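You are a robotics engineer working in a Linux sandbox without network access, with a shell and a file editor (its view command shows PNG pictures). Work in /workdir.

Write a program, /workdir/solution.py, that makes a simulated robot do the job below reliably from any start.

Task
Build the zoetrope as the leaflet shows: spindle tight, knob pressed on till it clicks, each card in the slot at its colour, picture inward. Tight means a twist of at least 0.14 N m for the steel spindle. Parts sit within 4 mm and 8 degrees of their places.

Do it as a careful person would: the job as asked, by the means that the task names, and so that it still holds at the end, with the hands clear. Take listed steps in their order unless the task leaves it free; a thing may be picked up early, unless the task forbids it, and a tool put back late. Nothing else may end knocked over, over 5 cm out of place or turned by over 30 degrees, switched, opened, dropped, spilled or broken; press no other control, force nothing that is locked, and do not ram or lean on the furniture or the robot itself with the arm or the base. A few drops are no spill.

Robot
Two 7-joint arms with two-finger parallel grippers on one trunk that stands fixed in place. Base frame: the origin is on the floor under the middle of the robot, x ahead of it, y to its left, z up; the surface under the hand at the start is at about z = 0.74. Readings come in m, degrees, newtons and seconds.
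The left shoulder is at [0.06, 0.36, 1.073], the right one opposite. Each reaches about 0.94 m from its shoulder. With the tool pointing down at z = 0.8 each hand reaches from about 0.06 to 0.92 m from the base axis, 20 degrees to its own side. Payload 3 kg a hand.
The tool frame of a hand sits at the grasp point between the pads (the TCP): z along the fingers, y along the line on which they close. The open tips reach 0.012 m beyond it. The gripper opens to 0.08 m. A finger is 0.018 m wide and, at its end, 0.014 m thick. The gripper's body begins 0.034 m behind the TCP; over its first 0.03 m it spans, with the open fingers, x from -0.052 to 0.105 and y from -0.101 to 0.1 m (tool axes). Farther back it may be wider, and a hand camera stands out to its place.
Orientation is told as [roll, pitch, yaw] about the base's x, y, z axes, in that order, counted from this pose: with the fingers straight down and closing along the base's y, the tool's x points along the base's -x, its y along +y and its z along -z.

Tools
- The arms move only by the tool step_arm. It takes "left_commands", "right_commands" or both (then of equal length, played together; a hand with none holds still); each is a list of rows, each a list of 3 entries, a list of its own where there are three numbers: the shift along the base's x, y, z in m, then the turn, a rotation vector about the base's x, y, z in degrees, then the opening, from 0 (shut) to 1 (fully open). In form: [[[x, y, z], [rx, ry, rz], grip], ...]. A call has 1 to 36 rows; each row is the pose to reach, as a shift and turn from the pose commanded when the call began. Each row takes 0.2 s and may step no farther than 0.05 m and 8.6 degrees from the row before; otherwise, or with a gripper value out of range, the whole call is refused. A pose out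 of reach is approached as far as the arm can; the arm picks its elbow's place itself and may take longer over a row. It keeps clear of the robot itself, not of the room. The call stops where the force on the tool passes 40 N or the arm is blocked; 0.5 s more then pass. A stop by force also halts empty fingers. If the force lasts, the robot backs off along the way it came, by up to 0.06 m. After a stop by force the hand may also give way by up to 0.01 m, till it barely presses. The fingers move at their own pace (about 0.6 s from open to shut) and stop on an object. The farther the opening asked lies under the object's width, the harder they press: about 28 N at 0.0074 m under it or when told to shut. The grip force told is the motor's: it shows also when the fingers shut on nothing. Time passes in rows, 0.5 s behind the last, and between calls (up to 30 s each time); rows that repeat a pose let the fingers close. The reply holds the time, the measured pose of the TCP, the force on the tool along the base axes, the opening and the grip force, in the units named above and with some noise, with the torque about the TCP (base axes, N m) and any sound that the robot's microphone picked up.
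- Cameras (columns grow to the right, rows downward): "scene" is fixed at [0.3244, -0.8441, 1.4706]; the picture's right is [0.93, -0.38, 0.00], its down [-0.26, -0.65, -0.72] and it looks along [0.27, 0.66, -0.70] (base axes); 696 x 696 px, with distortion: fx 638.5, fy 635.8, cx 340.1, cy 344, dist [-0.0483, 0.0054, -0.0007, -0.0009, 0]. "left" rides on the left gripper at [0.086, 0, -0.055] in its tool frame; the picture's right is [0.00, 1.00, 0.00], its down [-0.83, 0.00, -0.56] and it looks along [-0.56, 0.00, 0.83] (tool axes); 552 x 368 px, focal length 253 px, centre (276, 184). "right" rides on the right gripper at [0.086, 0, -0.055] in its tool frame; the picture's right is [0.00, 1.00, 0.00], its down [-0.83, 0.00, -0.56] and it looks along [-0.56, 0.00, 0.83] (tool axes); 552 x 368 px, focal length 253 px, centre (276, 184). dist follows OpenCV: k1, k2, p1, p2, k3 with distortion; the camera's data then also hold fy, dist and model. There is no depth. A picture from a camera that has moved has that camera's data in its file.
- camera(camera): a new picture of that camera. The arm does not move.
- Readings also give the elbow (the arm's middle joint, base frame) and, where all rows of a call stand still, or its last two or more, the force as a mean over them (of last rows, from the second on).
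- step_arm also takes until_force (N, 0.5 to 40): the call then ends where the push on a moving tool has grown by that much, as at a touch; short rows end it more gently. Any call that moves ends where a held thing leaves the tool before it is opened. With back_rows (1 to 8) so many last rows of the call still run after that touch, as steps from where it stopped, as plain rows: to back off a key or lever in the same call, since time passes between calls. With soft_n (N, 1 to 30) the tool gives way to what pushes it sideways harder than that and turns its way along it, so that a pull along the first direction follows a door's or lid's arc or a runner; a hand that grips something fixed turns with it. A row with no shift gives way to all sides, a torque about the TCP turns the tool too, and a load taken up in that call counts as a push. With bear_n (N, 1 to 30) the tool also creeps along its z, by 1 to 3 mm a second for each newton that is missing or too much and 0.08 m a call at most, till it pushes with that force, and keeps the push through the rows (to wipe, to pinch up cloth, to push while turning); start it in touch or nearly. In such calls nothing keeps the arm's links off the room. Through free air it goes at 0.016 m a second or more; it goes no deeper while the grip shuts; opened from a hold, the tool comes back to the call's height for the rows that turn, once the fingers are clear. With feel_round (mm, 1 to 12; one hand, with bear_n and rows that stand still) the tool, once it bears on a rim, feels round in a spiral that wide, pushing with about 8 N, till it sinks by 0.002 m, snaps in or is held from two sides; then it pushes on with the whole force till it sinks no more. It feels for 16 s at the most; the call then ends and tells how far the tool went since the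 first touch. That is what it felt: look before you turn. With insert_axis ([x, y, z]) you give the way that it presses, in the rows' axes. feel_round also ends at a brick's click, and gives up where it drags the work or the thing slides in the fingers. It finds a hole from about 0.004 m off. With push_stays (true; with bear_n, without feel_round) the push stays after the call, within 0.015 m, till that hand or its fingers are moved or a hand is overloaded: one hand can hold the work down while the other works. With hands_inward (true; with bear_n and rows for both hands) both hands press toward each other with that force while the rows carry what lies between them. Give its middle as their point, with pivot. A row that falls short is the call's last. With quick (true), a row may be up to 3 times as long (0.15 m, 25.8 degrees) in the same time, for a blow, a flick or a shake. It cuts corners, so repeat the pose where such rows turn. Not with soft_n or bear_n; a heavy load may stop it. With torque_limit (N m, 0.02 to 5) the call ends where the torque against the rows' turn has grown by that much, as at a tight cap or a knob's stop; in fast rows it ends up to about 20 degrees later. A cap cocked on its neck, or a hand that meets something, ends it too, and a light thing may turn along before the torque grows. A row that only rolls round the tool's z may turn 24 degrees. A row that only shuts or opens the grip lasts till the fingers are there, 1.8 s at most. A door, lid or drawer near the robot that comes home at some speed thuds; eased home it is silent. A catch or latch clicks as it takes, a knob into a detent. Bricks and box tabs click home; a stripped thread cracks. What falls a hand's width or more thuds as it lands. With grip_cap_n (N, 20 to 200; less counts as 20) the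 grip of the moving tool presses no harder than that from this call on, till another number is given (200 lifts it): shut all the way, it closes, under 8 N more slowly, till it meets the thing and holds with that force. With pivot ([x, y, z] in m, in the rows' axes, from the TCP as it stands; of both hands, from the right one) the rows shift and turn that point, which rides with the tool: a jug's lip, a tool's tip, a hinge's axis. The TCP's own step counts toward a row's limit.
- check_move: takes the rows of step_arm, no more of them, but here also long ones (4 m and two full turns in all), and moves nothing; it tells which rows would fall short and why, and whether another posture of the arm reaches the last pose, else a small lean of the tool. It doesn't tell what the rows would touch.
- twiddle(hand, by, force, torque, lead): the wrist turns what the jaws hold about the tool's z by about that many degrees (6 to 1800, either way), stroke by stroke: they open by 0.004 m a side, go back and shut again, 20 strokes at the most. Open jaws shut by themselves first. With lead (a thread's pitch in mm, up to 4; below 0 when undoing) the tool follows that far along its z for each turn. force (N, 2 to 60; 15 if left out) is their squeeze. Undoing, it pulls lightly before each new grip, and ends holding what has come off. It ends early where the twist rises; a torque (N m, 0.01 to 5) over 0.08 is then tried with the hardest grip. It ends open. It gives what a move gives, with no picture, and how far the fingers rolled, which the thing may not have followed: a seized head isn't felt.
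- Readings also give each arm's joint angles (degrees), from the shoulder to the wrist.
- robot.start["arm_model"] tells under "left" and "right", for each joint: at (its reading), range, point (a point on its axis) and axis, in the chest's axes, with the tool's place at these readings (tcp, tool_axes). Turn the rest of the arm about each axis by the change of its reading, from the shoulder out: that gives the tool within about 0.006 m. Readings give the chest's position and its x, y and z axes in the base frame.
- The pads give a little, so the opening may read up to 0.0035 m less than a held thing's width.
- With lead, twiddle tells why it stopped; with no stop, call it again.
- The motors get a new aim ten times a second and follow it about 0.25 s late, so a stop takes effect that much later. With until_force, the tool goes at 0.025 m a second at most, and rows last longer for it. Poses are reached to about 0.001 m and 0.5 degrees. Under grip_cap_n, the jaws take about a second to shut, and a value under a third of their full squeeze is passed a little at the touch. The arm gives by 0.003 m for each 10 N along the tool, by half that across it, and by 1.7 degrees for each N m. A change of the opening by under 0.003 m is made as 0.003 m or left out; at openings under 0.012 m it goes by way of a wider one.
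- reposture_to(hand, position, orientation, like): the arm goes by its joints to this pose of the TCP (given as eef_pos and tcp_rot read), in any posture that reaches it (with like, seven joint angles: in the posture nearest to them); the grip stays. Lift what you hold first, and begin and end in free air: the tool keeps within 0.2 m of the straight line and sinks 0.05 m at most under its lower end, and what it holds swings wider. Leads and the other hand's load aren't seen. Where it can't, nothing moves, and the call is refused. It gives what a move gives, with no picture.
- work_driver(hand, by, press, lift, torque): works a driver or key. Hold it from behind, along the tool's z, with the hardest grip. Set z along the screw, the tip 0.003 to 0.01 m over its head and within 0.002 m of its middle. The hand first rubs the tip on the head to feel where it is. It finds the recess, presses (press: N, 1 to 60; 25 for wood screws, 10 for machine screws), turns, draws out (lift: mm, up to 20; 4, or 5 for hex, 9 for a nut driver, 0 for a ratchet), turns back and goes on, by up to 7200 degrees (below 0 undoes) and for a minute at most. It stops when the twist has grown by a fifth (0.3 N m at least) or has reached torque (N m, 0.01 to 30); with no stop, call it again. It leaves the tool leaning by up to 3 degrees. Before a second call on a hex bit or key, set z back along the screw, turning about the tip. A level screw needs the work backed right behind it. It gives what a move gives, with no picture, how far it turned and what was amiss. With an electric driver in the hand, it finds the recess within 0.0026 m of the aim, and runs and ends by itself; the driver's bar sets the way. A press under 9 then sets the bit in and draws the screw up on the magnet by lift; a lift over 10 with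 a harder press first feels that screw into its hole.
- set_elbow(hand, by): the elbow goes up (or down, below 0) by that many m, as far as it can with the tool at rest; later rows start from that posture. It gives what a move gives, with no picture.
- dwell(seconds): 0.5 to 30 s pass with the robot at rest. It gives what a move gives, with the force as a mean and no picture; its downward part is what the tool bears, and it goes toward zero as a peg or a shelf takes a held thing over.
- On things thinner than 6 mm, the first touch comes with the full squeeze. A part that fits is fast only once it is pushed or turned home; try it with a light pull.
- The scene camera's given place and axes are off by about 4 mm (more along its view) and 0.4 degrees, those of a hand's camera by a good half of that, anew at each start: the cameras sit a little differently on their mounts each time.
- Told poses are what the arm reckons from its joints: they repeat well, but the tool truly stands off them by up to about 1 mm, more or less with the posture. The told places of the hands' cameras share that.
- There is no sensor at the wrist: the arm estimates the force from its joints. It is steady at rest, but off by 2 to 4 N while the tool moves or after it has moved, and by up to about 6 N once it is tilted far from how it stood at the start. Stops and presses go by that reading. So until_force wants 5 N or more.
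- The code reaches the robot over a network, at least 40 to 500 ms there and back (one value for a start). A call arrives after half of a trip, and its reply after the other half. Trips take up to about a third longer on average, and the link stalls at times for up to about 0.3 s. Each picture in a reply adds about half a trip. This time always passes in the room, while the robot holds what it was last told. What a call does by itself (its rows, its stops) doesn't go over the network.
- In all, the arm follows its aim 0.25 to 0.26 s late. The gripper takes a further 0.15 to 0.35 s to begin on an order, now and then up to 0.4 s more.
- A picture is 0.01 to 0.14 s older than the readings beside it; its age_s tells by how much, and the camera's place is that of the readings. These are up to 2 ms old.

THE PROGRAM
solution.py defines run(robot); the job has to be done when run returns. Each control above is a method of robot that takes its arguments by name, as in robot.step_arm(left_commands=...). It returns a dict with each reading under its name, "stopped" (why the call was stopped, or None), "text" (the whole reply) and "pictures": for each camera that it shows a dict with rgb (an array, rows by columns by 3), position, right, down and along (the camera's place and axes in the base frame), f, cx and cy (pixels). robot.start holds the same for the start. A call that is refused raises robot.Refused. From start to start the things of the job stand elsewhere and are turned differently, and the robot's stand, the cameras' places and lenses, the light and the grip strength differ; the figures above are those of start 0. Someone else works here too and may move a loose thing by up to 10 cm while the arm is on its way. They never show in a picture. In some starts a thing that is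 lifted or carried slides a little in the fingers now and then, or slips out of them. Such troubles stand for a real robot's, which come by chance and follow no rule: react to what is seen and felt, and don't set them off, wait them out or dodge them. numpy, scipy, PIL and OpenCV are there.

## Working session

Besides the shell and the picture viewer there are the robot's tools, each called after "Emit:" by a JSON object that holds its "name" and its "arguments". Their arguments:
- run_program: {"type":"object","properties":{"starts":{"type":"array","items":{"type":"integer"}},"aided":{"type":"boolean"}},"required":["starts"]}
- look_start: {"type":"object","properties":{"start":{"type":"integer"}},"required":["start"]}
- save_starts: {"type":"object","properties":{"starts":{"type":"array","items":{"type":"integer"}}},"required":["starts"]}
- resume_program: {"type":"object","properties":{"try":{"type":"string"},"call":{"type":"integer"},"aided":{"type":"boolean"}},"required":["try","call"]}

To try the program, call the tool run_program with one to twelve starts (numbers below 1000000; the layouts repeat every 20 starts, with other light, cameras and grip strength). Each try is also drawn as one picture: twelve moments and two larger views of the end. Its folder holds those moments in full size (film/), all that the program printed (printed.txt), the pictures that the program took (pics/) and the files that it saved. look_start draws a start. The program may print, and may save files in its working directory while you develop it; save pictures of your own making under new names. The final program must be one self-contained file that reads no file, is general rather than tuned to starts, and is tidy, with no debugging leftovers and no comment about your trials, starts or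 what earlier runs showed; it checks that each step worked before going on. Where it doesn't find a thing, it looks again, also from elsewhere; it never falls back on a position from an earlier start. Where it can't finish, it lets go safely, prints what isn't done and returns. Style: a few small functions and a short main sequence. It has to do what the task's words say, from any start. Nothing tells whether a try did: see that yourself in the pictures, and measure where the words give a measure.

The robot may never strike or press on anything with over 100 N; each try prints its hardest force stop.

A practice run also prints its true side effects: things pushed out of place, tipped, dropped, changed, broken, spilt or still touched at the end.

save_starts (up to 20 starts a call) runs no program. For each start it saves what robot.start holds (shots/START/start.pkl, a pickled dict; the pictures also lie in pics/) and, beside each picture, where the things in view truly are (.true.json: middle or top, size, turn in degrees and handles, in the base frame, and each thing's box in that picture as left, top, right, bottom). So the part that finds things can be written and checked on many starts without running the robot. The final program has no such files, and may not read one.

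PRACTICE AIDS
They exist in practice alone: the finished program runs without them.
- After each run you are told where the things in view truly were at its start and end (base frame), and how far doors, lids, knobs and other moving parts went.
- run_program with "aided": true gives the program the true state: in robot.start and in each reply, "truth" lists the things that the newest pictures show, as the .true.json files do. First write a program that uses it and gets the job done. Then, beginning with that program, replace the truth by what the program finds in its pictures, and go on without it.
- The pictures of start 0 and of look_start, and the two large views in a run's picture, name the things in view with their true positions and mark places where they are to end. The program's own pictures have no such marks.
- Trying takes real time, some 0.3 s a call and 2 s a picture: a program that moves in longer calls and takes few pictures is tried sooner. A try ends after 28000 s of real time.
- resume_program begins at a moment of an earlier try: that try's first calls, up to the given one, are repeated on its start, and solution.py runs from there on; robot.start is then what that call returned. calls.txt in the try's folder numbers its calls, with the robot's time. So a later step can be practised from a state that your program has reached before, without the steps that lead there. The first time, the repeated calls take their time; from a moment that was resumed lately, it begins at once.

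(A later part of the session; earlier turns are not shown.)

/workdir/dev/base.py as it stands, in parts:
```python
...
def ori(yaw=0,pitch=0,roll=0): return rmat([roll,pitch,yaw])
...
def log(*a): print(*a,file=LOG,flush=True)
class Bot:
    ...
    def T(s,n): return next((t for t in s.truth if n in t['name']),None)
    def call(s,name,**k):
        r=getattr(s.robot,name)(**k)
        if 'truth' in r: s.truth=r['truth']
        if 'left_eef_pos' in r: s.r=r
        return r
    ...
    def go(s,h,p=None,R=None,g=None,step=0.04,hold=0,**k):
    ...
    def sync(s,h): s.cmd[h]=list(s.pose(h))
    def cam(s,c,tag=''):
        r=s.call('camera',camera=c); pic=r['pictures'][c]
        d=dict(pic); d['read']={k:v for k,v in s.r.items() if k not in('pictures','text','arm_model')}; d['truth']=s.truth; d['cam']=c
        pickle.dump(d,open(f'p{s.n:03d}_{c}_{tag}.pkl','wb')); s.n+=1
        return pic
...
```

View /workdir/v/a.png

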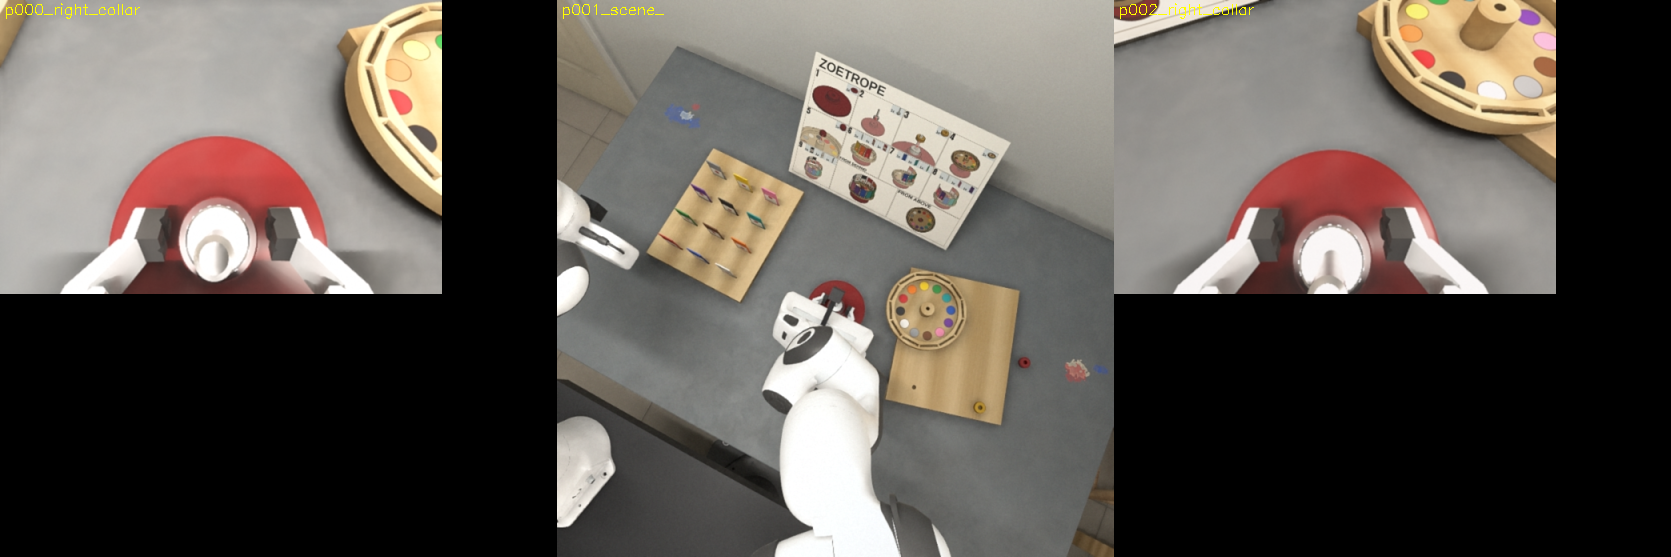

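```bash
cd /workdir; ls; ls dev runs; cat dev/base.py
```

```text
dev
pics
runs
shots
solution.py
start0
v
dev:
base.py
cal0.py
cal1.py
e1.py
e2.py
e3.py
e4.py
e5.py
e6.py
lg.sh
mk.sh
sheet.py
vis0.py

runs:
002_start4
003_start0
004_start0
005_start19
006_start19
007_start19
008_start19
009_start19
010_start19
import os, time, pickle, sys
import numpy as np, cv2
from scipy.spatial.transform import Rotation as Rot
np.set_printoptions(precision=4,suppress=True,linewidth=160)
R0=np.diag([-1.,1,-1])
CAM_P=np.array([0.086,0,-0.055]); CAM_A=np.array([-0.563,0,0.8265])
def rmat(rpy): return Rot.from_euler('xyz',rpy,degrees=True).as_matrix()@R0
def ori(yaw=0,pitch=0,roll=0): return rmat([roll,pitch,yaw])
LOG=open('log.txt','a') if os.path.exists('printed.txt') else sys.stdout
def log(*a): print(*a,file=LOG,flush=True)
class Bot:
    def __init__(s,robot):
        s.robot=robot; s.r=robot.start; s.n=0; s.truth=robot.start.get('truth')
        s.cmd={h:list(s.pose(h)) for h in('left','right')}
        s.g={h:min(1,s.r[h+'_width']/0.08) if s.r[h+'_grasp_force']<5 else 0 for h in('left','right')}
    def pose(s,h): return np.array(s.r[h+'_eef_pos']),rmat(s.r[h+'_tcp_rot'])
    def T(s,n): return next((t for t in s.truth if n in t['name']),None)
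    def call(s,name,**k):
        r=getattr(s.robot,name)(**k)
        if 'truth' in r: s.truth=r['truth']
        if 'left_eef_pos' in r: s.r=r
        return r
    def brief(s,h,r=None):
        r=r or s.r
        skip=('left','right','chest','t:')
        extra=[l for l in r['text'].split('\n') if not l.startswith(skip) or 'allow' in l]
        return f"t={r['t']} {h} p={r[h+'_eef_pos']} rot={r[h+'_tcp_rot']} F={r[h+'_contact_force']} T={r[h+'_ft_torque']} w={r[h+'_width']} g={r[h+'_grasp_force']} q={r[h+'_joint angles']} stopped={r['stopped']} {extra}"
    def rows(s,h,p,R,g,step,hold=0,n=None):
        p0,Ra=s.cmd[h]
        d=np.array(p)-p0; rv=Rot.from_matrix(R@Ra.T).as_rotvec(degrees=True)
        n=n or int(max(np.linalg.norm(d)/step,np.linalg.norm(rv)/8))+1
        rows=[[list(d*(i+1)/n),list(rv*(i+1)/n),g] for i in range(n)]
        return rows+[rows[-1]]*hold
    def go(s,h,p=None,R=None,g=None,step=0.04,hold=0,**k):
        p=s.cmd[h][0] if p is None else np.array(p,float); R=s.cmd[h][1] if R is None else R
        if g is not None: s.g[h]=g
        r=s.call('step_arm',**{h+'_commands':s.rows(h,p,R,s.g[h],step,hold)},**k)
        s.cmd[h]=[p,R]
        pm,Rm=s.pose(h)
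        log('go',p,k,'err',(pm-p)*1000,Rot.from_matrix(Rm@R.T).as_rotvec(degrees=True).round(2),s.brief(h))
        if r['stopped'] or k: s.sync(h)
        return r
    def sync(s,h): s.cmd[h]=list(s.pose(h))
    def cam(s,c,tag=''):
        r=s.call('camera',camera=c); pic=r['pictures'][c]
        d=dict(pic); d['read']={k:v for k,v in s.r.items() if k not in('pictures','text','arm_model')}; d['truth']=s.truth; d['cam']=c
        pickle.dump(d,open(f'p{s.n:03d}_{c}_{tag}.pkl','wb')); s.n+=1
        return pic
    def look(s,h,P,d,R,tag='',**k):
        s.go(h,np.array(P)-R@(CAM_P+d*CAM_A),R,hold=1,**k); return s.cam(h,tag)
```

```bash
cd /workdir; cat dev/e6.py; cat dev/vis0.py; cat dev/cal1.py; cat dev/mk.sh dev/lg.sh; cat dev/sheet.py
```

```text
def run(robot):
    b=Bot(robot); h='right'
    def tr():
        r=b.call('camera',camera='right'); T=[ (t['centre'],t['yaw']) for t in b.truth if t['name'] in('zoetrope foot','steel spindle')]; return T,((T[1][1]-T[0][1])%360 if len(T)>1 else None)
    def turn(a,n,g,dz=0,**k):
        return b.call('step_arm',right_commands=[[[0,0,dz*(i+1)/n],[0,0,a*(i+1)/n],g] for i in range(n)],**k)
    def show(tag,t=True):
        r=b.r; d=b.call('dwell',seconds=0.6)
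        log(tag,r['right_eef_pos'],r['right_tcp_rot'],'F',d['right_contact_force'],'T',r['right_ft_torque'][2],d['right_ft_torque'],'w',r['right_width'],tr() if t else '',(r['stopped'] or '')[:90])
    def goto(p,R,g):
        for i in range(2): b.sync(h); b.go(h,p,R,g=g,hold=1)
    b.g[h]=0.25
    goto([0.585,0.0075,0.88],ori(-90),0.6)
    goto([0.55,0.0,0.9],ori(0),0.6); goto([0.55,0.0,0.9],ori(90),0.6); goto([0.55,0.0,0.9],ori(180),0.6)
    R=ori(180,55); c=np.array([0.585,0.0075,0.785])
    goto(c-0.05*R[:,2]+[0,0,0.05],R,0.6);goto(c-0.04*R[:,2],R,0.6)
    goto(c,R,0.6); b.cam(h,'collar'); b.cam('scene'); show('open'); b.go(h,g=0); show('closed')
    for i in range(3): turn(0,2,0,-0.0012); show('press',False)
    for i in range(14): turn(-2,2,0); show('turn')
    turn(0,1,0.6); show('open'); b.cam(h,'collar')
import pickle,glob,numpy as np,cv2
from scipy.optimize import least_squares
from scipy.spatial.transform import Rotation as Rot
np.set_printoptions(precision=4,suppress=True,linewidth=160)
R0=np.diag([-1.,1,-1])
def rmat(rpy): return Rot.from_euler('xyz',rpy,degrees=True).as_matrix()@R0
class V:
    def __init__(s,f):
        s.d=d=pickle.load(open(f,'rb')); s.name=f.split('/')[-1]; s.rgb=d['rgb'].astype(np.float32); s.p=np.array(d['position']); s.R=Rot.from_matrix(np.array([d['right'],d['down'],d['along']]).T).as_matrix(); s.f=d['f']; s.c=np.array([d['cx']-.5,d['cy']-.5])
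        s.p0,s.R0=s.p.copy(),s.R.copy()
    def T(s,n): return next(t for t in s.d['truth'] if n in t['name'])
    def proj(s,P):
        q=(P-s.p)@s.R; return s.f*q[...,:2]/q[...,2:]+s.c
    def samp(s,uv):
        uv=uv.astype(np.float32); sh=uv.shape[:-1]; uv=uv.reshape(-1,sh[-1],2)
        return cv2.remap(s.rgb,uv[...,0],uv[...,1],cv2.INTER_CUBIC).reshape(*sh,3)
    def plane(s,o,ex,ey,half,res):
        a=np.arange(-half,half,res); P=o+a[None,:,None]*np.array(ex)+a[:,None,None]*np.array(ey)
        return np.clip(s.samp(s.proj(P)),0,255)
def dots(v,c,yaw,rd,z,rdot):
    out=[]
    for k in range(12):
        a=np.radians(yaw-30*k); o=np.array([c[0]+rd*np.cos(a),c[1]+rd*np.sin(a),z])
        for span in(0.005,0.002,0.002):
            t=np.linspace(0,2*np.pi,48,endpoint=False); u=np.c_[np.cos(t),np.sin(t),0*t]; r=rdot+np.linspace(-span,span,41)
            I=v.samp(v.proj(o+r[None,:,None]*u[:,None]))
            g=np.linalg.norm(I[:,3:]-I[:,:-3],axis=2); 
            wood=I[:,-3:].mean(1,keepdims=True); dist=np.linalg.norm(I-wood,axis=2)
            thr=0.5*dist.max(1,keepdims=True); idx=40-np.argmax((dist>thr)[:,::-1],1); idx=np.clip(idx,0,39)
            d0,d1=dist[np.arange(48),idx],dist[np.arange(48),idx+1]
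            rr=r[idx]+(r[1]-r[0])*np.clip((d0-thr[:,0])/(d0-d1+1e-6),0,1)
            f=least_squares(lambda x:(x[0]*u[:,0]+x[1]*u[:,1]+x[2]-rr)*1000,[0,0,rdot],loss='cauchy',f_scale=0.2)
            o=o+[f.x[0],f.x[1],0]
        out.append((o,f.x[2],np.median(abs(f.fun)),np.mean(abs(f.fun)<0.4)))
    return out
import sys; sys.path.insert(0,'dev')
from vis0 import *
def run(fs,free):
    Vs=[V(f) for f in fs]; t=Vs[0].T('dish'); x=np.zeros(16)
    for it in range(3):
        def setv(x):
            for v in Vs: v.p=v.p0+v.R0@x[:3]/1000; v.R=v.R0@Rot.from_rotvec(x[3:6],degrees=True).as_matrix(); v.f=253.3+x[13]*('f' in free); v.c=np.array([275.5,183.5])+x[14:16]*('c' in free)
        setv(x); O=[]
        for v in Vs:
            D=dots(v,np.array(t['centre'])+x[6:9]/1000,t['yaw']+90+x[9],0.056,0.764+x[8]/1000,0.0103)
            ok=[k for k,d in enumerate(D) if d[3]>0.75 and abs(d[1]-0.0103)<0.001]
            O.append((v,ok,np.array([v.proj(D[k][0]) for k in ok]).reshape(-1,2),np.median([d[1] for d in D])))
        def res(x,split=False):
            setv(x); a=np.radians(t['yaw']+90+x[9]-30*np.arange(12)); r=0.056+x[10]/1000*('r' in free)
            P=np.c_[r*np.cos(a),r*np.sin(a),0*a]+np.r_[t['centre'][:2],0.764]+x[6:9]/1000
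            o=[v.proj(P[ok])-uv for v,ok,uv,_ in O]
            return o if split else np.r_[np.concatenate(o).ravel(),x*1e-3]
        f=least_squares(res,x,loss='soft_l1',f_scale=0.3); x=f.x
    print(free,'cam',x[:3].round(2),x[3:6].round(2),'dish',x[6:11].round(2),'f,c',x[13:].round(2),'rms',np.sqrt(np.mean(f.fun**2)).round(3),'rdot',np.mean([o[3] for o in O]).round(5))
    return x
if __name__=='__main__':
  for h in('right','left'):
    for free in('','r','f','c','rfc'): run(sorted(glob.glob(f'runs/005_start19/p*{h}_dish*.pkl')),free)
  run(sorted(glob.glob(f'runs/004_start0/p*right_dish*.pkl')),'')
#!/bin/bash
cd /workdir; cat dev/base.py dev/$1.py > solution.py
#!/bin/bash
R=$(ls -d /workdir/runs/*_start* | tail -1); sed -E 's/ q=\[[^]]*\]//; s/"(right|left) joints allow[^"]*",? ?//' $R/log.txt
import sys,glob,pickle,numpy as np,cv2
# usage: sheet.py out.png cols scale files...
out,cols,sc=sys.argv[1],int(sys.argv[2]),float(sys.argv[3]); ims=[]
for f in sys.argv[4:]:
    im=pickle.load(open(f,'rb'))['rgb'][...,::-1] if f.endswith('pkl') else cv2.imread(f)
    im=cv2.resize(np.ascontiguousarray(im),None,fx=sc,fy=sc,interpolation=cv2.INTER_CUBIC if sc>=1 else cv2.INTER_AREA)
    cv2.putText(im,f.split('/')[-1][:-4],(4,14),0,0.5,(0,255,255),1); ims.append(im)
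H=max(i.shape[0] for i in ims);W=max(i.shape[1] for i in ims)
S=np.zeros((H*((len(ims)+cols-1)//cols),W*cols,3),np.uint8)
for k,i in enumerate(ims): S[k//cols*H:k//cols*H+i.shape[0],k%cols*W:k%cols*W+i.shape[1]]=i
cv2.imwrite(out,S)
```

View /workdir/start0/pics/000_scene.png

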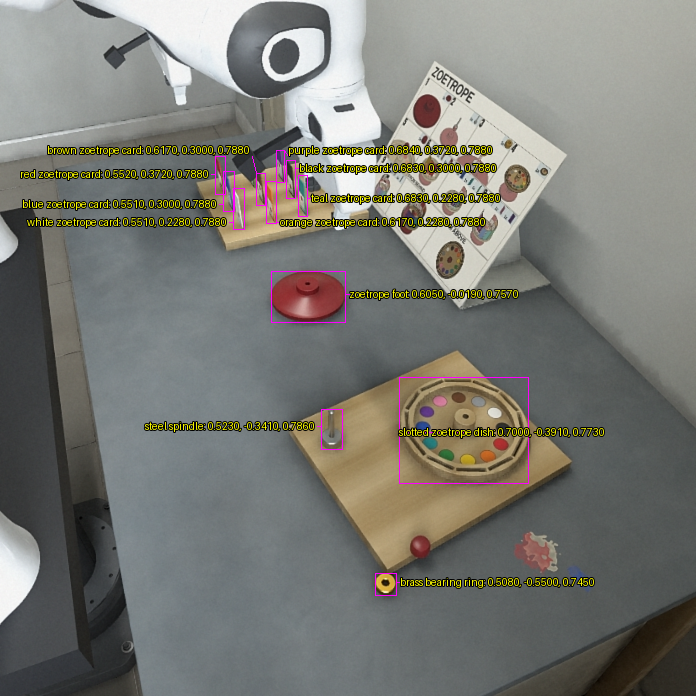

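```bash
cd /workdir; ls v shots/0 shots/0/pics pics | head -120; cat shots/0/pics/*scene*.true.json | head -c 3000
```

```text
pics:

shots/0:
pics
start.pkl

shots/0/pics:
000_left.json
000_left.png
000_left.true.json
000_right.json
000_right.png
000_right.true.json
000_scene.json
000_scene.png
000_scene.true.json

v:
a.png
b.png
sc0.png
sc1.png
sc2.png
sc3.png
sc4.png
{"time_s": 0.0, "things": [{"name": "zoetrope foot", "centre": [0.605, -0.019, 0.757], "size": [0.13, 0.13, 0.034], "yaw": -18.0, "tilt": 0, "foot_top_z": [0.74, 0.774], "box": [271, 271, 345, 322]}, {"name": "brass bearing ring", "centre": [0.508, -0.55, 0.745], "size": [0.024, 0.024, 0.01], "yaw": 93.0, "tilt": 0, "foot_top_z": [0.74, 0.75], "box": [375, 573, 396, 595]}, {"name": "red zoetrope card", "centre": [0.552, 0.372, 0.788], "size": [0.036, 0.002, 0.084], "yaw": -90.0, "tilt": 2, "foot_top_z": [0.746, 0.83], "box": [215, 156, 225, 194]}, {"name": "orange zoetrope card", "centre": [0.617, 0.228, 0.788], "size": [0.036, 0.002, 0.084], "yaw": -90.0, "tilt": 2, "foot_top_z": [0.746, 0.83], "box": [266, 181, 276, 223]}, {"name": "yellow zoetrope card", "centre": [0.749, 0.3, 0.788], "size": [0.036, 0.002, 0.084], "yaw": -90.0, "tilt": 2, "foot_top_z": [0.746, 0.83]}, {"name": "green zoetrope card", "centre": [0.618, 0.372, 0.788], "size": [0.036, 0.002, 0.084], "yaw": -90.0, "tilt": 2, "foot_top_z": [0.746, 0.83]}, {"name": "teal zoetrope card", "centre": [0.683, 0.228, 0.788], "size": [0.036, 0.002, 0.084], "yaw": -90.0, "tilt": 2, "foot_top_z": [0.746, 0.83], "box": [298, 175, 307, 216]}, {"name": "blue zoetrope card", "centre": [0.551, 0.3, 0.788], "size": [0.036, 0.002, 0.084], "yaw": -90.0, "tilt": 2, "foot_top_z": [0.746, 0.83], "box": [223, 171, 234, 211]}, {"name": "purple zoetrope card", "centre":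 [0.684, 0.372, 0.788], "size": [0.036, 0.002, 0.084], "yaw": -90.0, "tilt": 2, "foot_top_z": [0.746, 0.83], "box": [276, 150, 284, 182]}, {"name": "pink zoetrope card", "centre": [0.749, 0.228, 0.788], "size": [0.036, 0.002, 0.084], "yaw": -90.0, "tilt": 2, "foot_top_z": [0.746, 0.83]}, {"name": "brown zoetrope card", "centre": [0.617, 0.3, 0.788], "size": [0.036, 0.002, 0.084], "yaw": -90.0, "tilt": 2, "foot_top_z": [0.746, 0.83], "box": [256, 173, 265, 205]}, {"name": "grey zoetrope card", "centre": [0.75, 0.372, 0.788], "size": [0.036, 0.002, 0.084], "yaw": -90.0, "tilt": 2, "foot_top_z": [0.746, 0.83]}, {"name": "white zoetrope card", "centre": [0.551, 0.228, 0.788], "size": [0.036, 0.002, 0.084], "yaw": -90.0, "tilt": 2, "foot_top_z": [0.746, 0.83], "box": [233, 188, 244, 229]}, {"name": "black zoetrope card", "centre": [0.683, 0.3, 0.788], "size": [0.036, 0.002, 0.084], "yaw": -90.0, "tilt": 2, "foot_top_z": [0.746, 0.83], "box": [286, 160, 295, 198]}, {"name": "slotted zoetrope dish", "centre": [0.7, -0.391, 0.773], "size": [0.176, 0.176, 0.03], "yaw": -143.0, "tilt": 0, "foot_top_z": [0.758, 0.788], "box": [399, 377, 528, 483]}, {"name": "steel spindle", "centre": [0.523, -0.341, 0.786], "size": [0.028, 0.028, 0.076], "yaw": -81.0, "tilt": 0, "foot_top_z": [0.748, 0.824], "box": [321, 409, 342, 449]}]}
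```

```bash
cd /workdir; ls runs/010_start19 | head -30; cat runs/010_start19/printed.txt | tail -20; tail -5 runs/010_start19/calls.txt | cut -c1-300; cat runs/010_start19/log.txt | grep -v '^go' | cut -c1-330
```

```text
calls.txt
film
film.png
log.txt
p000_right_collar.pkl
p001_scene_.pkl
p002_right_collar.pkl
pics
printed.txt
solution.py
183 337.6 s camera
184 339.5 s step_arm
185 340.9 s dwell
186 341.2 s camera
187 341.6 s camera
open [0.5848, 0.0076, 0.7855] [0.0, 55.0, -180.0] F [0.1, -0.3, 1.8] T 0.04 [-0.21, 0.07, 0.04] w 0.0476 ([([0.585, 0.007, 0.757], 95.0), ([0.585, 0.007, 0.802], -56.0)], 209.0) 
closed [0.5848, 0.0075, 0.7855] [0.1, 55.0, -180.0] F [-0.4, -0.3, 2.5] T 0.21 [-0.42, 0.07, -0.22] w 0.0392 ([([0.585, 0.007, 0.757], 94.0), ([0.585, 0.007, 0.802], -57.0)], 209.0) 
press [0.5849, 0.0075, 0.7855] [0.1, 55.0, -180.0] F [0.4, -1.0, 5.3] T -0.14 [-0.08, 0.06, 0.23] w 0.0392  
press [0.5852, 0.0075, 0.7853] [0.0, 55.0, 179.9] F [0.0, -0.7, 7.7] T -0.2 [-0.38, 0.08, -0.14] w 0.0392  
press [0.5853, 0.0075, 0.7852] [0.0, 55.1, 179.9] F [-1.4, -2.3, 10.7] T -0.05 [-0.29, 0.07, 0.03] w 0.0392  
turn [0.5855, 0.0075, 0.785] [-0.1, 55.3, 178.5] F [-0.6, -1.7, 10.5] T 0.2 [-0.6, -0.03, -0.16] w 0.0392 ([([0.585, 0.007, 0.757], 94.0), ([0.585, 0.007, 0.802], -57.0)], 209.0) 
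turn [0.5859, 0.0075, 0.785] [0.0, 55.2, 176.5] F [2.7, -0.2, 7.6] T 0.22 [-0.08, 0.0, 0.15] w 0.0392 ([([0.585, 0.007, 0.757], 94.0), ([0.585, 0.007, 0.802], -57.0)], 209.0) 
turn [0.5853, 0.0076, 0.785] [0.0, 55.4, 174.5] F [1.3, -1.7, 7.1] T 0.35 [-0.21, 0.02, 0.35] w 0.0392 ([([0.585, 0.007, 0.757], 94.0), ([0.585, 0.007, 0.802], -57.0)], 209.0) 
turn [0.5855, 0.0077, 0.785] [0.3, 55.3, 172.9] F [-0.4, -2.2, 7.8] T 0.21 [-0.16, -0.02, 0.2] w 0.0392 ([([0.585, 0.007, 0.757], 94.0), ([0.585, 0.007, 0.802], -57.0)], 209.0) 
turn [0.5855, 0.0077, 0.7849] [0.1, 55.4, 170.8] F [0.2, -1.2, 8.1] T 0.29 [-0.5, 0.08, 0.08] w 0.0392 ([([0.585, 0.007, 0.757], 94.0), ([0.585, 0.007, 0.802], -57.0)], 209.0) 
turn [0.586, 0.0077, 0.7849] [0.3, 55.5, 169.2] F [1.8, -1.7, 7.8] T 0.38 [-0.08, 0.06, 0.45] w 0.0392 ([([0.585, 0.007, 0.757], 94.0), ([0.585, 0.007, 0.802], -57.0)], 209.0) 
turn [0.5868, 0.0075, 0.785] [-0.4, 55.5, 165.8] F [5.0, -0.7, 6.9] T 0.09 [-0.15, 0.07, -0.2] w 0.0384 ([([0.584, 0.007, 0.757], 94.0), ([0.584, 0.007, 0.802], -57.0)], 209.0) 
turn [0.5873, 0.007, 0.7852] [-0.7, 55.2, 163.6] F [4.5, -2.6, 7.3] T 0.23 [0.04, -0.13, 0.23] w 0.038 ([([0.584, 0.007, 0.757], 94.0), ([0.584, 0.007, 0.802], -57.0)], 209.0) 
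turn [0.5877, 0.0067, 0.7852] [-0.4, 55.5, 162.0] F [5.5, -3.3, 8.6] T 0.33 [0.02, -0.17, 0.31] w 0.0376 ([([0.584, 0.008, 0.757], 94.0), ([0.584, 0.008, 0.802], -57.0)], 209.0) 
turn [0.5882, 0.0065, 0.7852] [0.1, 55.5, 160.3] F [5.6, -3.1, 9.5] T 0.29 [-0.01, -0.07, 0.32] w 0.0376 ([([0.584, 0.008, 0.757], 94.0), ([0.584, 0.008, 0.802], -57.0)], 209.0) 
turn [0.5887, 0.0065, 0.7853] [0.0, 55.5, 158.3] F [6.7, -1.1, 9.2] T 0.33 [-0.5, 0.07, 0.08] w 0.0372 ([([0.584, 0.008, 0.757], 94.0), ([0.584, 0.008, 0.802], -57.0)], 209.0) 
turn [0.5893, 0.0057, 0.786] [-0.6, 55.8, 155.4] F [7.9, -5.7, 14.1] T 0.03 [-0.01, -0.29, 0.16] w 0.036 ([([0.582, 0.009, 0.757], 94.0), ([0.582, 0.009, 0.802], -57.0)], 209.0) 
turn [0.5893, 0.006, 0.7885] [-0.3, 55.9, 154.1] F [6.4, -5.9, 15.3] T 0.34 [-0.16, -0.21, 0.26] w 0.0272 ([([0.582, 0.009, 0.757], 94.0), ([0.582, 0.009, 0.802], -59.0)], 207.0) 
turn [0.5891, 0.0058, 0.7885] [-0.3, 55.8, 152.4] F [6.8, -6.7, 15.0] T 0.37 [-0.08, -0.25, 0.36] w 0.0272 ([([0.582, 0.009, 0.757], 94.0), ([0.582, 0.009, 0.802], -60.0)], 206.0) 
open [0.5889, 0.0057, 0.7883] [-0.3, 55.9, 152.2] F [2.0, -0.7, -1.2] T 0.01 [-0.01, -0.07, -0.01] w 0.048 ([([0.582, 0.009, 0.757], 94.0), ([0.582, 0.009, 0.802], -60.0)], 206.0) 
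```

```bash
cd /workdir; cat dev/e4.py; cat dev/e5.py; grep -v '^go' runs/009_start19/log.txt | cut -c1-300 | head -50
```

```text
def run(robot):
    b=Bot(robot); h='right'
    def tr():
        r=b.call('camera',camera='right'); return [ (t['centre'],t['yaw']) for t in b.truth if t['name'] in('zoetrope foot','steel spindle')]
    def Rz(a): return Rot.from_euler('z',a,degrees=True).as_matrix()
    def turn(a,n,g,**k):
        r=b.call('step_arm',right_commands=[[[0,0,0],[0,0,a*(i+1)/n],g] for i in range(n)],**k)
        return r
    def show(tag):
        r=b.r; d=b.call('dwell',seconds=0.6)
        log(tag,r['right_eef_pos'],r['right_tcp_rot'],'Fz',r['right_contact_force'][2],d['right_contact_force'],'Tz',r['right_ft_torque'][2],d['right_ft_torque'][2],'w',r['right_width'],tr(),(r['stopped'] or '')[:80])
    b.g[h]=0.25
    b.go(h,g=0.25); b.go(h,R=ori(0)); b.go(h,[0.5846,0.0067,0.819],ori(90)); show('free')
    for i in range(3): turn(-10,4,0.25); show('free')
    for s in range(2):
        b.sync(h); b.go(h,R=ori(0)); c=b.T('spindle')['centre']; b.go(h,[c[0]+0.0004,c[1]+0.0007,0.819],ori(90),g=0.25); b.go(h,g=0); show('closed')
        turn(0,5,0,bear_n=12); show('press')
        for i in range(10):
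            turn(-18,4,0,bear_n=12); show('turn')
        b.sync(h); b.go(h,g=0.25); show('open')
def run(robot):
    b=Bot(robot); h='right'
    def tr():
        r=b.call('camera',camera='right'); return [ (t['centre'],t['yaw']) for t in b.truth if t['name'] in('zoetrope foot','steel spindle')]
    def turn(a,n,g,**k):
        return b.call('step_arm',right_commands=[[[0,0,0],[0,0,a*(i+1)/n],g] for i in range(n)],**k)
    def show(tag,t=True):
        r=b.r; d=b.call('dwell',seconds=0.6)
        log(tag,r['right_eef_pos'],r['right_tcp_rot'],'F',d['right_contact_force'],'Tz',r['right_ft_torque'][2],d['right_ft_torque'][2],'w',r['right_width'],tr() if t else '',(r['stopped'] or '')[:90])
    def goto(p,R,g):
        for i in range(2): b.sync(h); b.go(h,p,R,g=g,hold=1)
    b.g[h]=0.25
    goto([0.585,0.0075,0.819],ori(0),0.25)
    for lim in(0.1,0.15,0.2):
        for i in range(3): turn(-10,3,0.25,torque_limit=lim); show(f'free {lim}',False)
    for lim in(0.1,0.14,0.18,0.22,0.26,0.3):
        goto([0.585,0.0075,0.819],ori(0),0.25); b.go(h,g=0); turn(0,5,0,bear_n=12); show('press',False)
        turn(-12,4,0,torque_limit=lim,bear_n=12); show(f'lim {lim}')
        turn(0,1,0.25); show('open',False)
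    goto([0.585,0.0075,0.88],ori(0),0.6)
    R=ori(0,-52); c=np.array([0.585,0.0075,0.7815])
    goto(c-0.04*R[:,2]+[0,0,0.05],R,0.6);goto(c-0.04*R[:,2],R,0.6)
    for lim in(0.2,0.3,0.4,0.5,0.7):
        goto(c,R,0.5); b.cam(h,'collar'); b.go(h,g=0); show('closed',False)
        b.call('step_arm',right_commands=[[[0,0,-0.0015*(i+1)],[0,0,0],0] for i in range(3)]); show('press',False)
        turn(-15,6,0,torque_limit=lim); show(f'lim {lim}')
        turn(0,1,0.5); show('open',False)
    b.cam('scene')
free 0.1 [0.5851, 0.0078, 0.8191] [0.1, 0.3, -9.7] F [-0.5, 0.3, -2.2] Tz -0.06 -0.05 w 0.0196  
free 0.1 [0.5853, 0.0076, 0.8192] [0.1, 0.3, -19.9] F [0.5, 0.5, -1.3] Tz -0.09 -0.1 w 0.0196  
free 0.1 [0.5854, 0.0079, 0.8188] [0.2, 0.3, -29.9] F [0.5, -1.1, -2.3] Tz 0.02 0.04 w 0.0196  
free 0.15 [0.5853, 0.0081, 0.819] [0.2, 0.4, -39.8] F [1.1, -0.6, -1.9] Tz 0.05 0.04 w 0.0196  
free 0.15 [0.5847, 0.0077, 0.819] [0.2, 0.4, -49.8] F [0.1, 1.6, -2.2] Tz -0.08 -0.08 w 0.0196  
free 0.15 [0.5849, 0.0079, 0.8181] [0.2, 0.4, -59.6] F [0.4, 0.2, -1.8] Tz -0.14 -0.15 w 0.0196  
free 0.2 [0.585, 0.008, 0.8185] [0.2, 0.5, -69.6] F [1.1, 0.7, -1.6] Tz 0.01 0.0 w 0.0196  
free 0.2 [0.5852, 0.0078, 0.819] [0.2, 0.5, -79.7] F [0.8, 0.2, -2.3] Tz 0.0 -0.02 w 0.0196  
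free 0.2 [0.5853, 0.0075, 0.8189] [0.1, 0.5, -89.8] F [-0.4, 0.5, -2.1] Tz 0.08 0.08 w 0.0196  
press [0.5857, 0.008, 0.819] [0.1, 0.1, -0.2] F [-2.7, -0.5, 10.5] Tz -0.02 -0.01 w 0.0076  
lim 0.1 [0.5863, 0.0077, 0.8183] [0.0, 0.0, -12.1] F [-3.2, -1.3, 12.5] Tz 0.02 -0.05 w 0.0076 [([0.585, 0.007, 0.757], 95.0), ([0.585, 0.007, 0.802], -56.0)] 
open [0.5863, 0.0076, 0.8183] [0.0, 0.0, -12.2] F [-0.1, 1.1, -0.6] Tz -0.1 -0.07 w 0.0196  
press [0.5851, 0.0079, 0.8185] [0.2, -0.3, 0.0] F [-2.7, -1.6, 11.0] Tz -0.06 -0.05 w 0.0076  
lim 0.14 [0.5853, 0.0078, 0.8183] [0.1, -0.3, -6.0] F [0.0, 1.1, -2.5] Tz -0.04 -0.01 w 0.0076 [([0.585, 0.007, 0.757], 94.0), ([0.585, 0.007, 0.802], -56.0)] stopped in row 3 (right hand): the torque grew by the amount asked; the commanded pose is 
open [0.5853, 0.0078, 0.8183] [0.1, -0.3, -5.7] F [0.5, 1.2, -2.5] Tz 0.01 0.04 w 0.0196  
press [0.5848, 0.0075, 0.8196] [0.4, -0.3, 0.0] F [-7.2, -0.6, 11.0] Tz 0.05 0.03 w 0.0076  
lim 0.18 [0.586, 0.0075, 0.8194] [0.1, -0.3, -12.0] F [-6.3, -1.4, 11.5] Tz 0.16 0.12 w 0.0076 [([0.585, 0.007, 0.757], 94.0), ([0.585, 0.007, 0.802], -56.0)] 
open [0.5861, 0.0074, 0.8193] [0.1, -0.3, -12.0] F [-0.7, 1.2, -0.3] Tz 0.1 0.09 w 0.0196  
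press [0.5846, 0.0075, 0.8188] [0.0, -0.1, -0.2] F [-5.8, -4.0, 12.5] Tz 0.0 -0.01 w 0.0076  
lim 0.22 [0.585, 0.0075, 0.8187] [0.1, -0.3, -4.8] F [0.2, -0.3, -2.4] Tz 0.01 0.03 w 0.0076 [([0.585, 0.007, 0.757], 94.0), ([0.585, 0.007, 0.802], -54.0)] stopped in row 3 (right hand): the torque grew by the amount asked; the commanded pose is 
open [0.585, 0.0076, 0.8187] [0.1, -0.3, -4.8] F [0.6, 0.1, -2.6] Tz 0.08 0.09 w 0.0196  
press [0.585, 0.0076, 0.8187] [0.3, -0.2, -0.3] F [-3.3, -3.1, 11.9] Tz -0.07 -0.05 w 0.0076  
lim 0.26 [0.5857, 0.0076, 0.8185] [0.3, -0.3, -11.9] F [-2.1, -2.1, 12.3] Tz 0.09 0.08 w 0.0076 [([0.585, 0.007, 0.757], 94.0), ([0.585, 0.007, 0.802], -54.0)] 
open [0.5857, 0.0076, 0.8184] [0.2, -0.3, -11.9] F [2.4, 1.6, 0.4] Tz 0.04 0.03 w 0.0196  
press [0.5846, 0.0075, 0.8189] [0.0, 0.0, 0.1] F [-5.7, -1.3, 11.5] Tz -0.11 -0.11 w 0.0076  
lim 0.3 [0.5852, 0.0076, 0.8189] [0.2, -0.2, -12.1] F [-3.0, -1.3, 11.4] Tz -0.03 -0.06 w 0.0076 [([0.585, 0.007, 0.757], 94.0), ([0.585, 0.007, 0.802], -55.0)] 
open [0.5852, 0.0076, 0.8188] [0.1, -0.2, -12.1] F [-0.1, 0.6, -1.7] Tz -0.11 -0.1 w 0.0196  
closed [0.5867, 0.0081, 0.7831] [0.4, -50.8, -0.6] F [3.3, 1.4, -6.9] Tz 0.22 -0.1 w 0.04  stopped in row 1 (right hand): the force on the tool passed its limit at 40 N (the reading
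press [0.5871, 0.0104, 0.783] [0.5, -50.3, -0.7] F [7.9, 0.9, -0.6] Tz 0.02 -0.12 w 0.04  stopped in row 3 (right hand): the force on the tool passed its limit at 40 N (the reading
lim 0.2 [0.5873, 0.009, 0.7832] [0.3, -50.8, -15.2] F [0.5, 0.0, 0.5] Tz 0.14 0.11 w 0.0396 [([0.588, 0.008, 0.757], 87.0), ([0.588, 0.008, 0.802], -62.0)] stopped in row 6 (right hand): the torque grew by the amount asked; the commanded pose is 
open [0.5872, 0.009, 0.7832] [0.3, -50.8, -14.9] F [0.9, -0.4, 0.2] Tz 0.14 0.16 w 0.04  
closed [0.5863, 0.0084, 0.7847] [0.7, -51.0, -0.6] F [4.6, 1.6, -1.3] Tz 0.09 0.09 w 0.0396  stopped in row 1 (right hand): the force on the tool passed its limit at 45 N (the reading
press [0.5871, 0.0091, 0.7826] [0.8, -50.3, -0.7] F [1.7, 0.7, -0.5] Tz -0.2 -0.1 w 0.0396  stopped in row 3 (right hand): the force on the tool passed its limit at 40 N (the reading
lim 0.3 [0.5867, 0.0091, 0.783] [0.6, -50.6, -5.7] F [0.7, 0.1, 1.2] Tz -0.19 -0.25 w 0.0396 [([0.595, 0.008, 0.757], 75.0), ([0.595, 0.008, 0.802], -74.0)] stopped in row 3 (right hand): the torque grew by the amount asked; the commanded pose is 
open [0.5866, 0.0093, 0.7828] [0.6, -50.5, -5.6] F [0.5, 0.9, 0.8] Tz -0.06 -0.03 w 0.0404  
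closed [0.582, 0.0085, 0.7834] [0.2, -50.7, 0.3] F [1.1, 0.7, 1.4] Tz -0.03 0.05 w 0.0  stopped in row 1 (right hand): the held thing left the tool; the commanded pose is now the
press [0.5826, 0.0088, 0.7824] [0.2, -50.4, 0.5] F [2.3, -0.9, 9.8] Tz 0.21 0.21 w 0.0  
lim 0.4 [0.5806, 0.008, 0.7816] [0.0, -49.8, -13.4] F [3.0, -0.6, 0.2] Tz 0.0 0.05 w 0.0 [([0.612, 0.009, 0.757], 77.0), ([0.612, 0.009, 0.802], -70.0)] stopped in row 6 (right hand): the torque grew by the amount asked; the commanded pose is 
open [0.5811, 0.0075, 0.7819] [0.1, -50.1, -13.5] F [3.2, -0.8, 0.3] Tz 0.03 0.06 w 0.04  
closed [0.5843, 0.009, 0.7845] [0.2, -51.6, 0.0] F [0.4, 3.3, 8.9] Tz -0.08 -0.07 w 0.0  
press [0.5849, 0.0089, 0.7832] [0.2, -50.7, 0.1] F [1.3, 1.3, 17.1] Tz 0.07 0.06 w 0.0  
lim 0.5 [0.5839, 0.0069, 0.7812] [0.2, -49.4, -2.4] F [0.2, 0.5, 1.0] Tz -0.04 -0.07 w 0.0 [([0.615, 0.008, 0.757], 77.0), ([0.615, 0.008, 0.802], -69.0)] stopped in row 3 (right hand): the torque grew by the amount asked; the commanded pose is 
open [0.5853, 0.006, 0.7822] [0.0, -50.2, -2.5] F [0.2, 0.6, 0.8] Tz -0.06 -0.06 w 0.04  
closed [0.584, 0.0088, 0.7839] [0.8, -51.3, -0.7] F [-1.4, 2.9, 11.7] Tz -0.24 -0.21 w 0.0  
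press [0.5844, 0.0094, 0.7828] [0.3, -50.5, -0.1] F [0.4, 2.5, 18.6] Tz -0.19 -0.12 w 0.0  
lim 0.7 [0.5833, 0.0068, 0.7818] [-0.5, -49.2, -2.2] F [-0.3, -0.1, 1.0] Tz 0.02 -0.01 w 0.0 [([0.616, 0.008, 0.757], 78.0), ([0.616, 0.008, 0.802], -68.0)] stopped in row 3 (right hand): the torque grew by the amount asked; the commanded pose is 
open [0.585, 0.0056, 0.7821] [-0.5, -50.0, -2.7] F [-0.2, -0.2, 0.9] Tz -0.02 0.0 w 0.04  
```

```bash
cd /workdir; cat > dev/e7.py <<'EOF'
def run(robot):
    b=Bot(robot); h='right'
    def tr():
        r=b.call('camera',camera='right'); T=[ (t['centre'],t['yaw']) for t in b.truth if t['name'] in('zoetrope foot','steel spindle')]; return T[0],T[1][0][2],((T[1][1]-T[0][1])%360 if len(T)>1 else None)
    def turn(a,n,g,dz=0,**k):
        return b.call('step_arm',right_commands=[[[0,0,dz*(i+1)/n],[0,0,a*(i+1)/n],g] for i in range(n)],**k)
    def show(tag,t=True):
        r=b.r; d=[b.call('dwell',seconds=0.5) for i in range(2)]
        log(tag,r['right_eef_pos'],r['right_tcp_rot'],'F',d[1]['right_contact_force'],'T',r['right_ft_torque'][2],[x['right_ft_torque'][2] for x in d],'w',r['right_width'],tr() if t else '',(r['stopped'] or '')[:90],[l for l in r['text'].split('\n') if 'ound' in l or 'crack' in l])
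    def goto(p,R,g):
        for i in range(2): b.sync(h); b.go(h,p,R,g=g,hold=1)
    b.g[h]=0.25
    goto([0.585,0.0075,0.88],ori(-90),0.6)
    goto([0.55,0.0,0.9],ori(0),0.6); goto([0.55,0.0,0.9],ori(90),0.6); goto([0.55,0.0,0.9],ori(180),0.6)
    R=ori(180,55); c=np.array([0.585,0.0075,0.789])
    goto(c-0.05*R[:,2]+[0,0,0.05],R,0.6);goto(c-0.04*R[:,2],R,0.6)
    goto(c,R,0.6); b.cam(h,'collar'); show('open'); b.go(h,g=0); show('closed')
    for i in range(4): turn(0,2,0,-0.0012); show('press',False)
    for i in range(10): turn(-1.5,2,0); show('turn')
    turn(0,1,0.6); show('open'); b.cam(h,'collar')
    goto(c,R,0.6);show('open'); b.go(h,g=0); show('closed')
    for i in range(7): turn(0,2,0,-0.0012); show('press',False)
    for i in range(10): turn(-2.5,2,0); show('turn')
    turn(0,1,0.6); show('open'); b.cam(h,'collar')
EOF
dev/mk.sh e7
```

```text
(no output)
```

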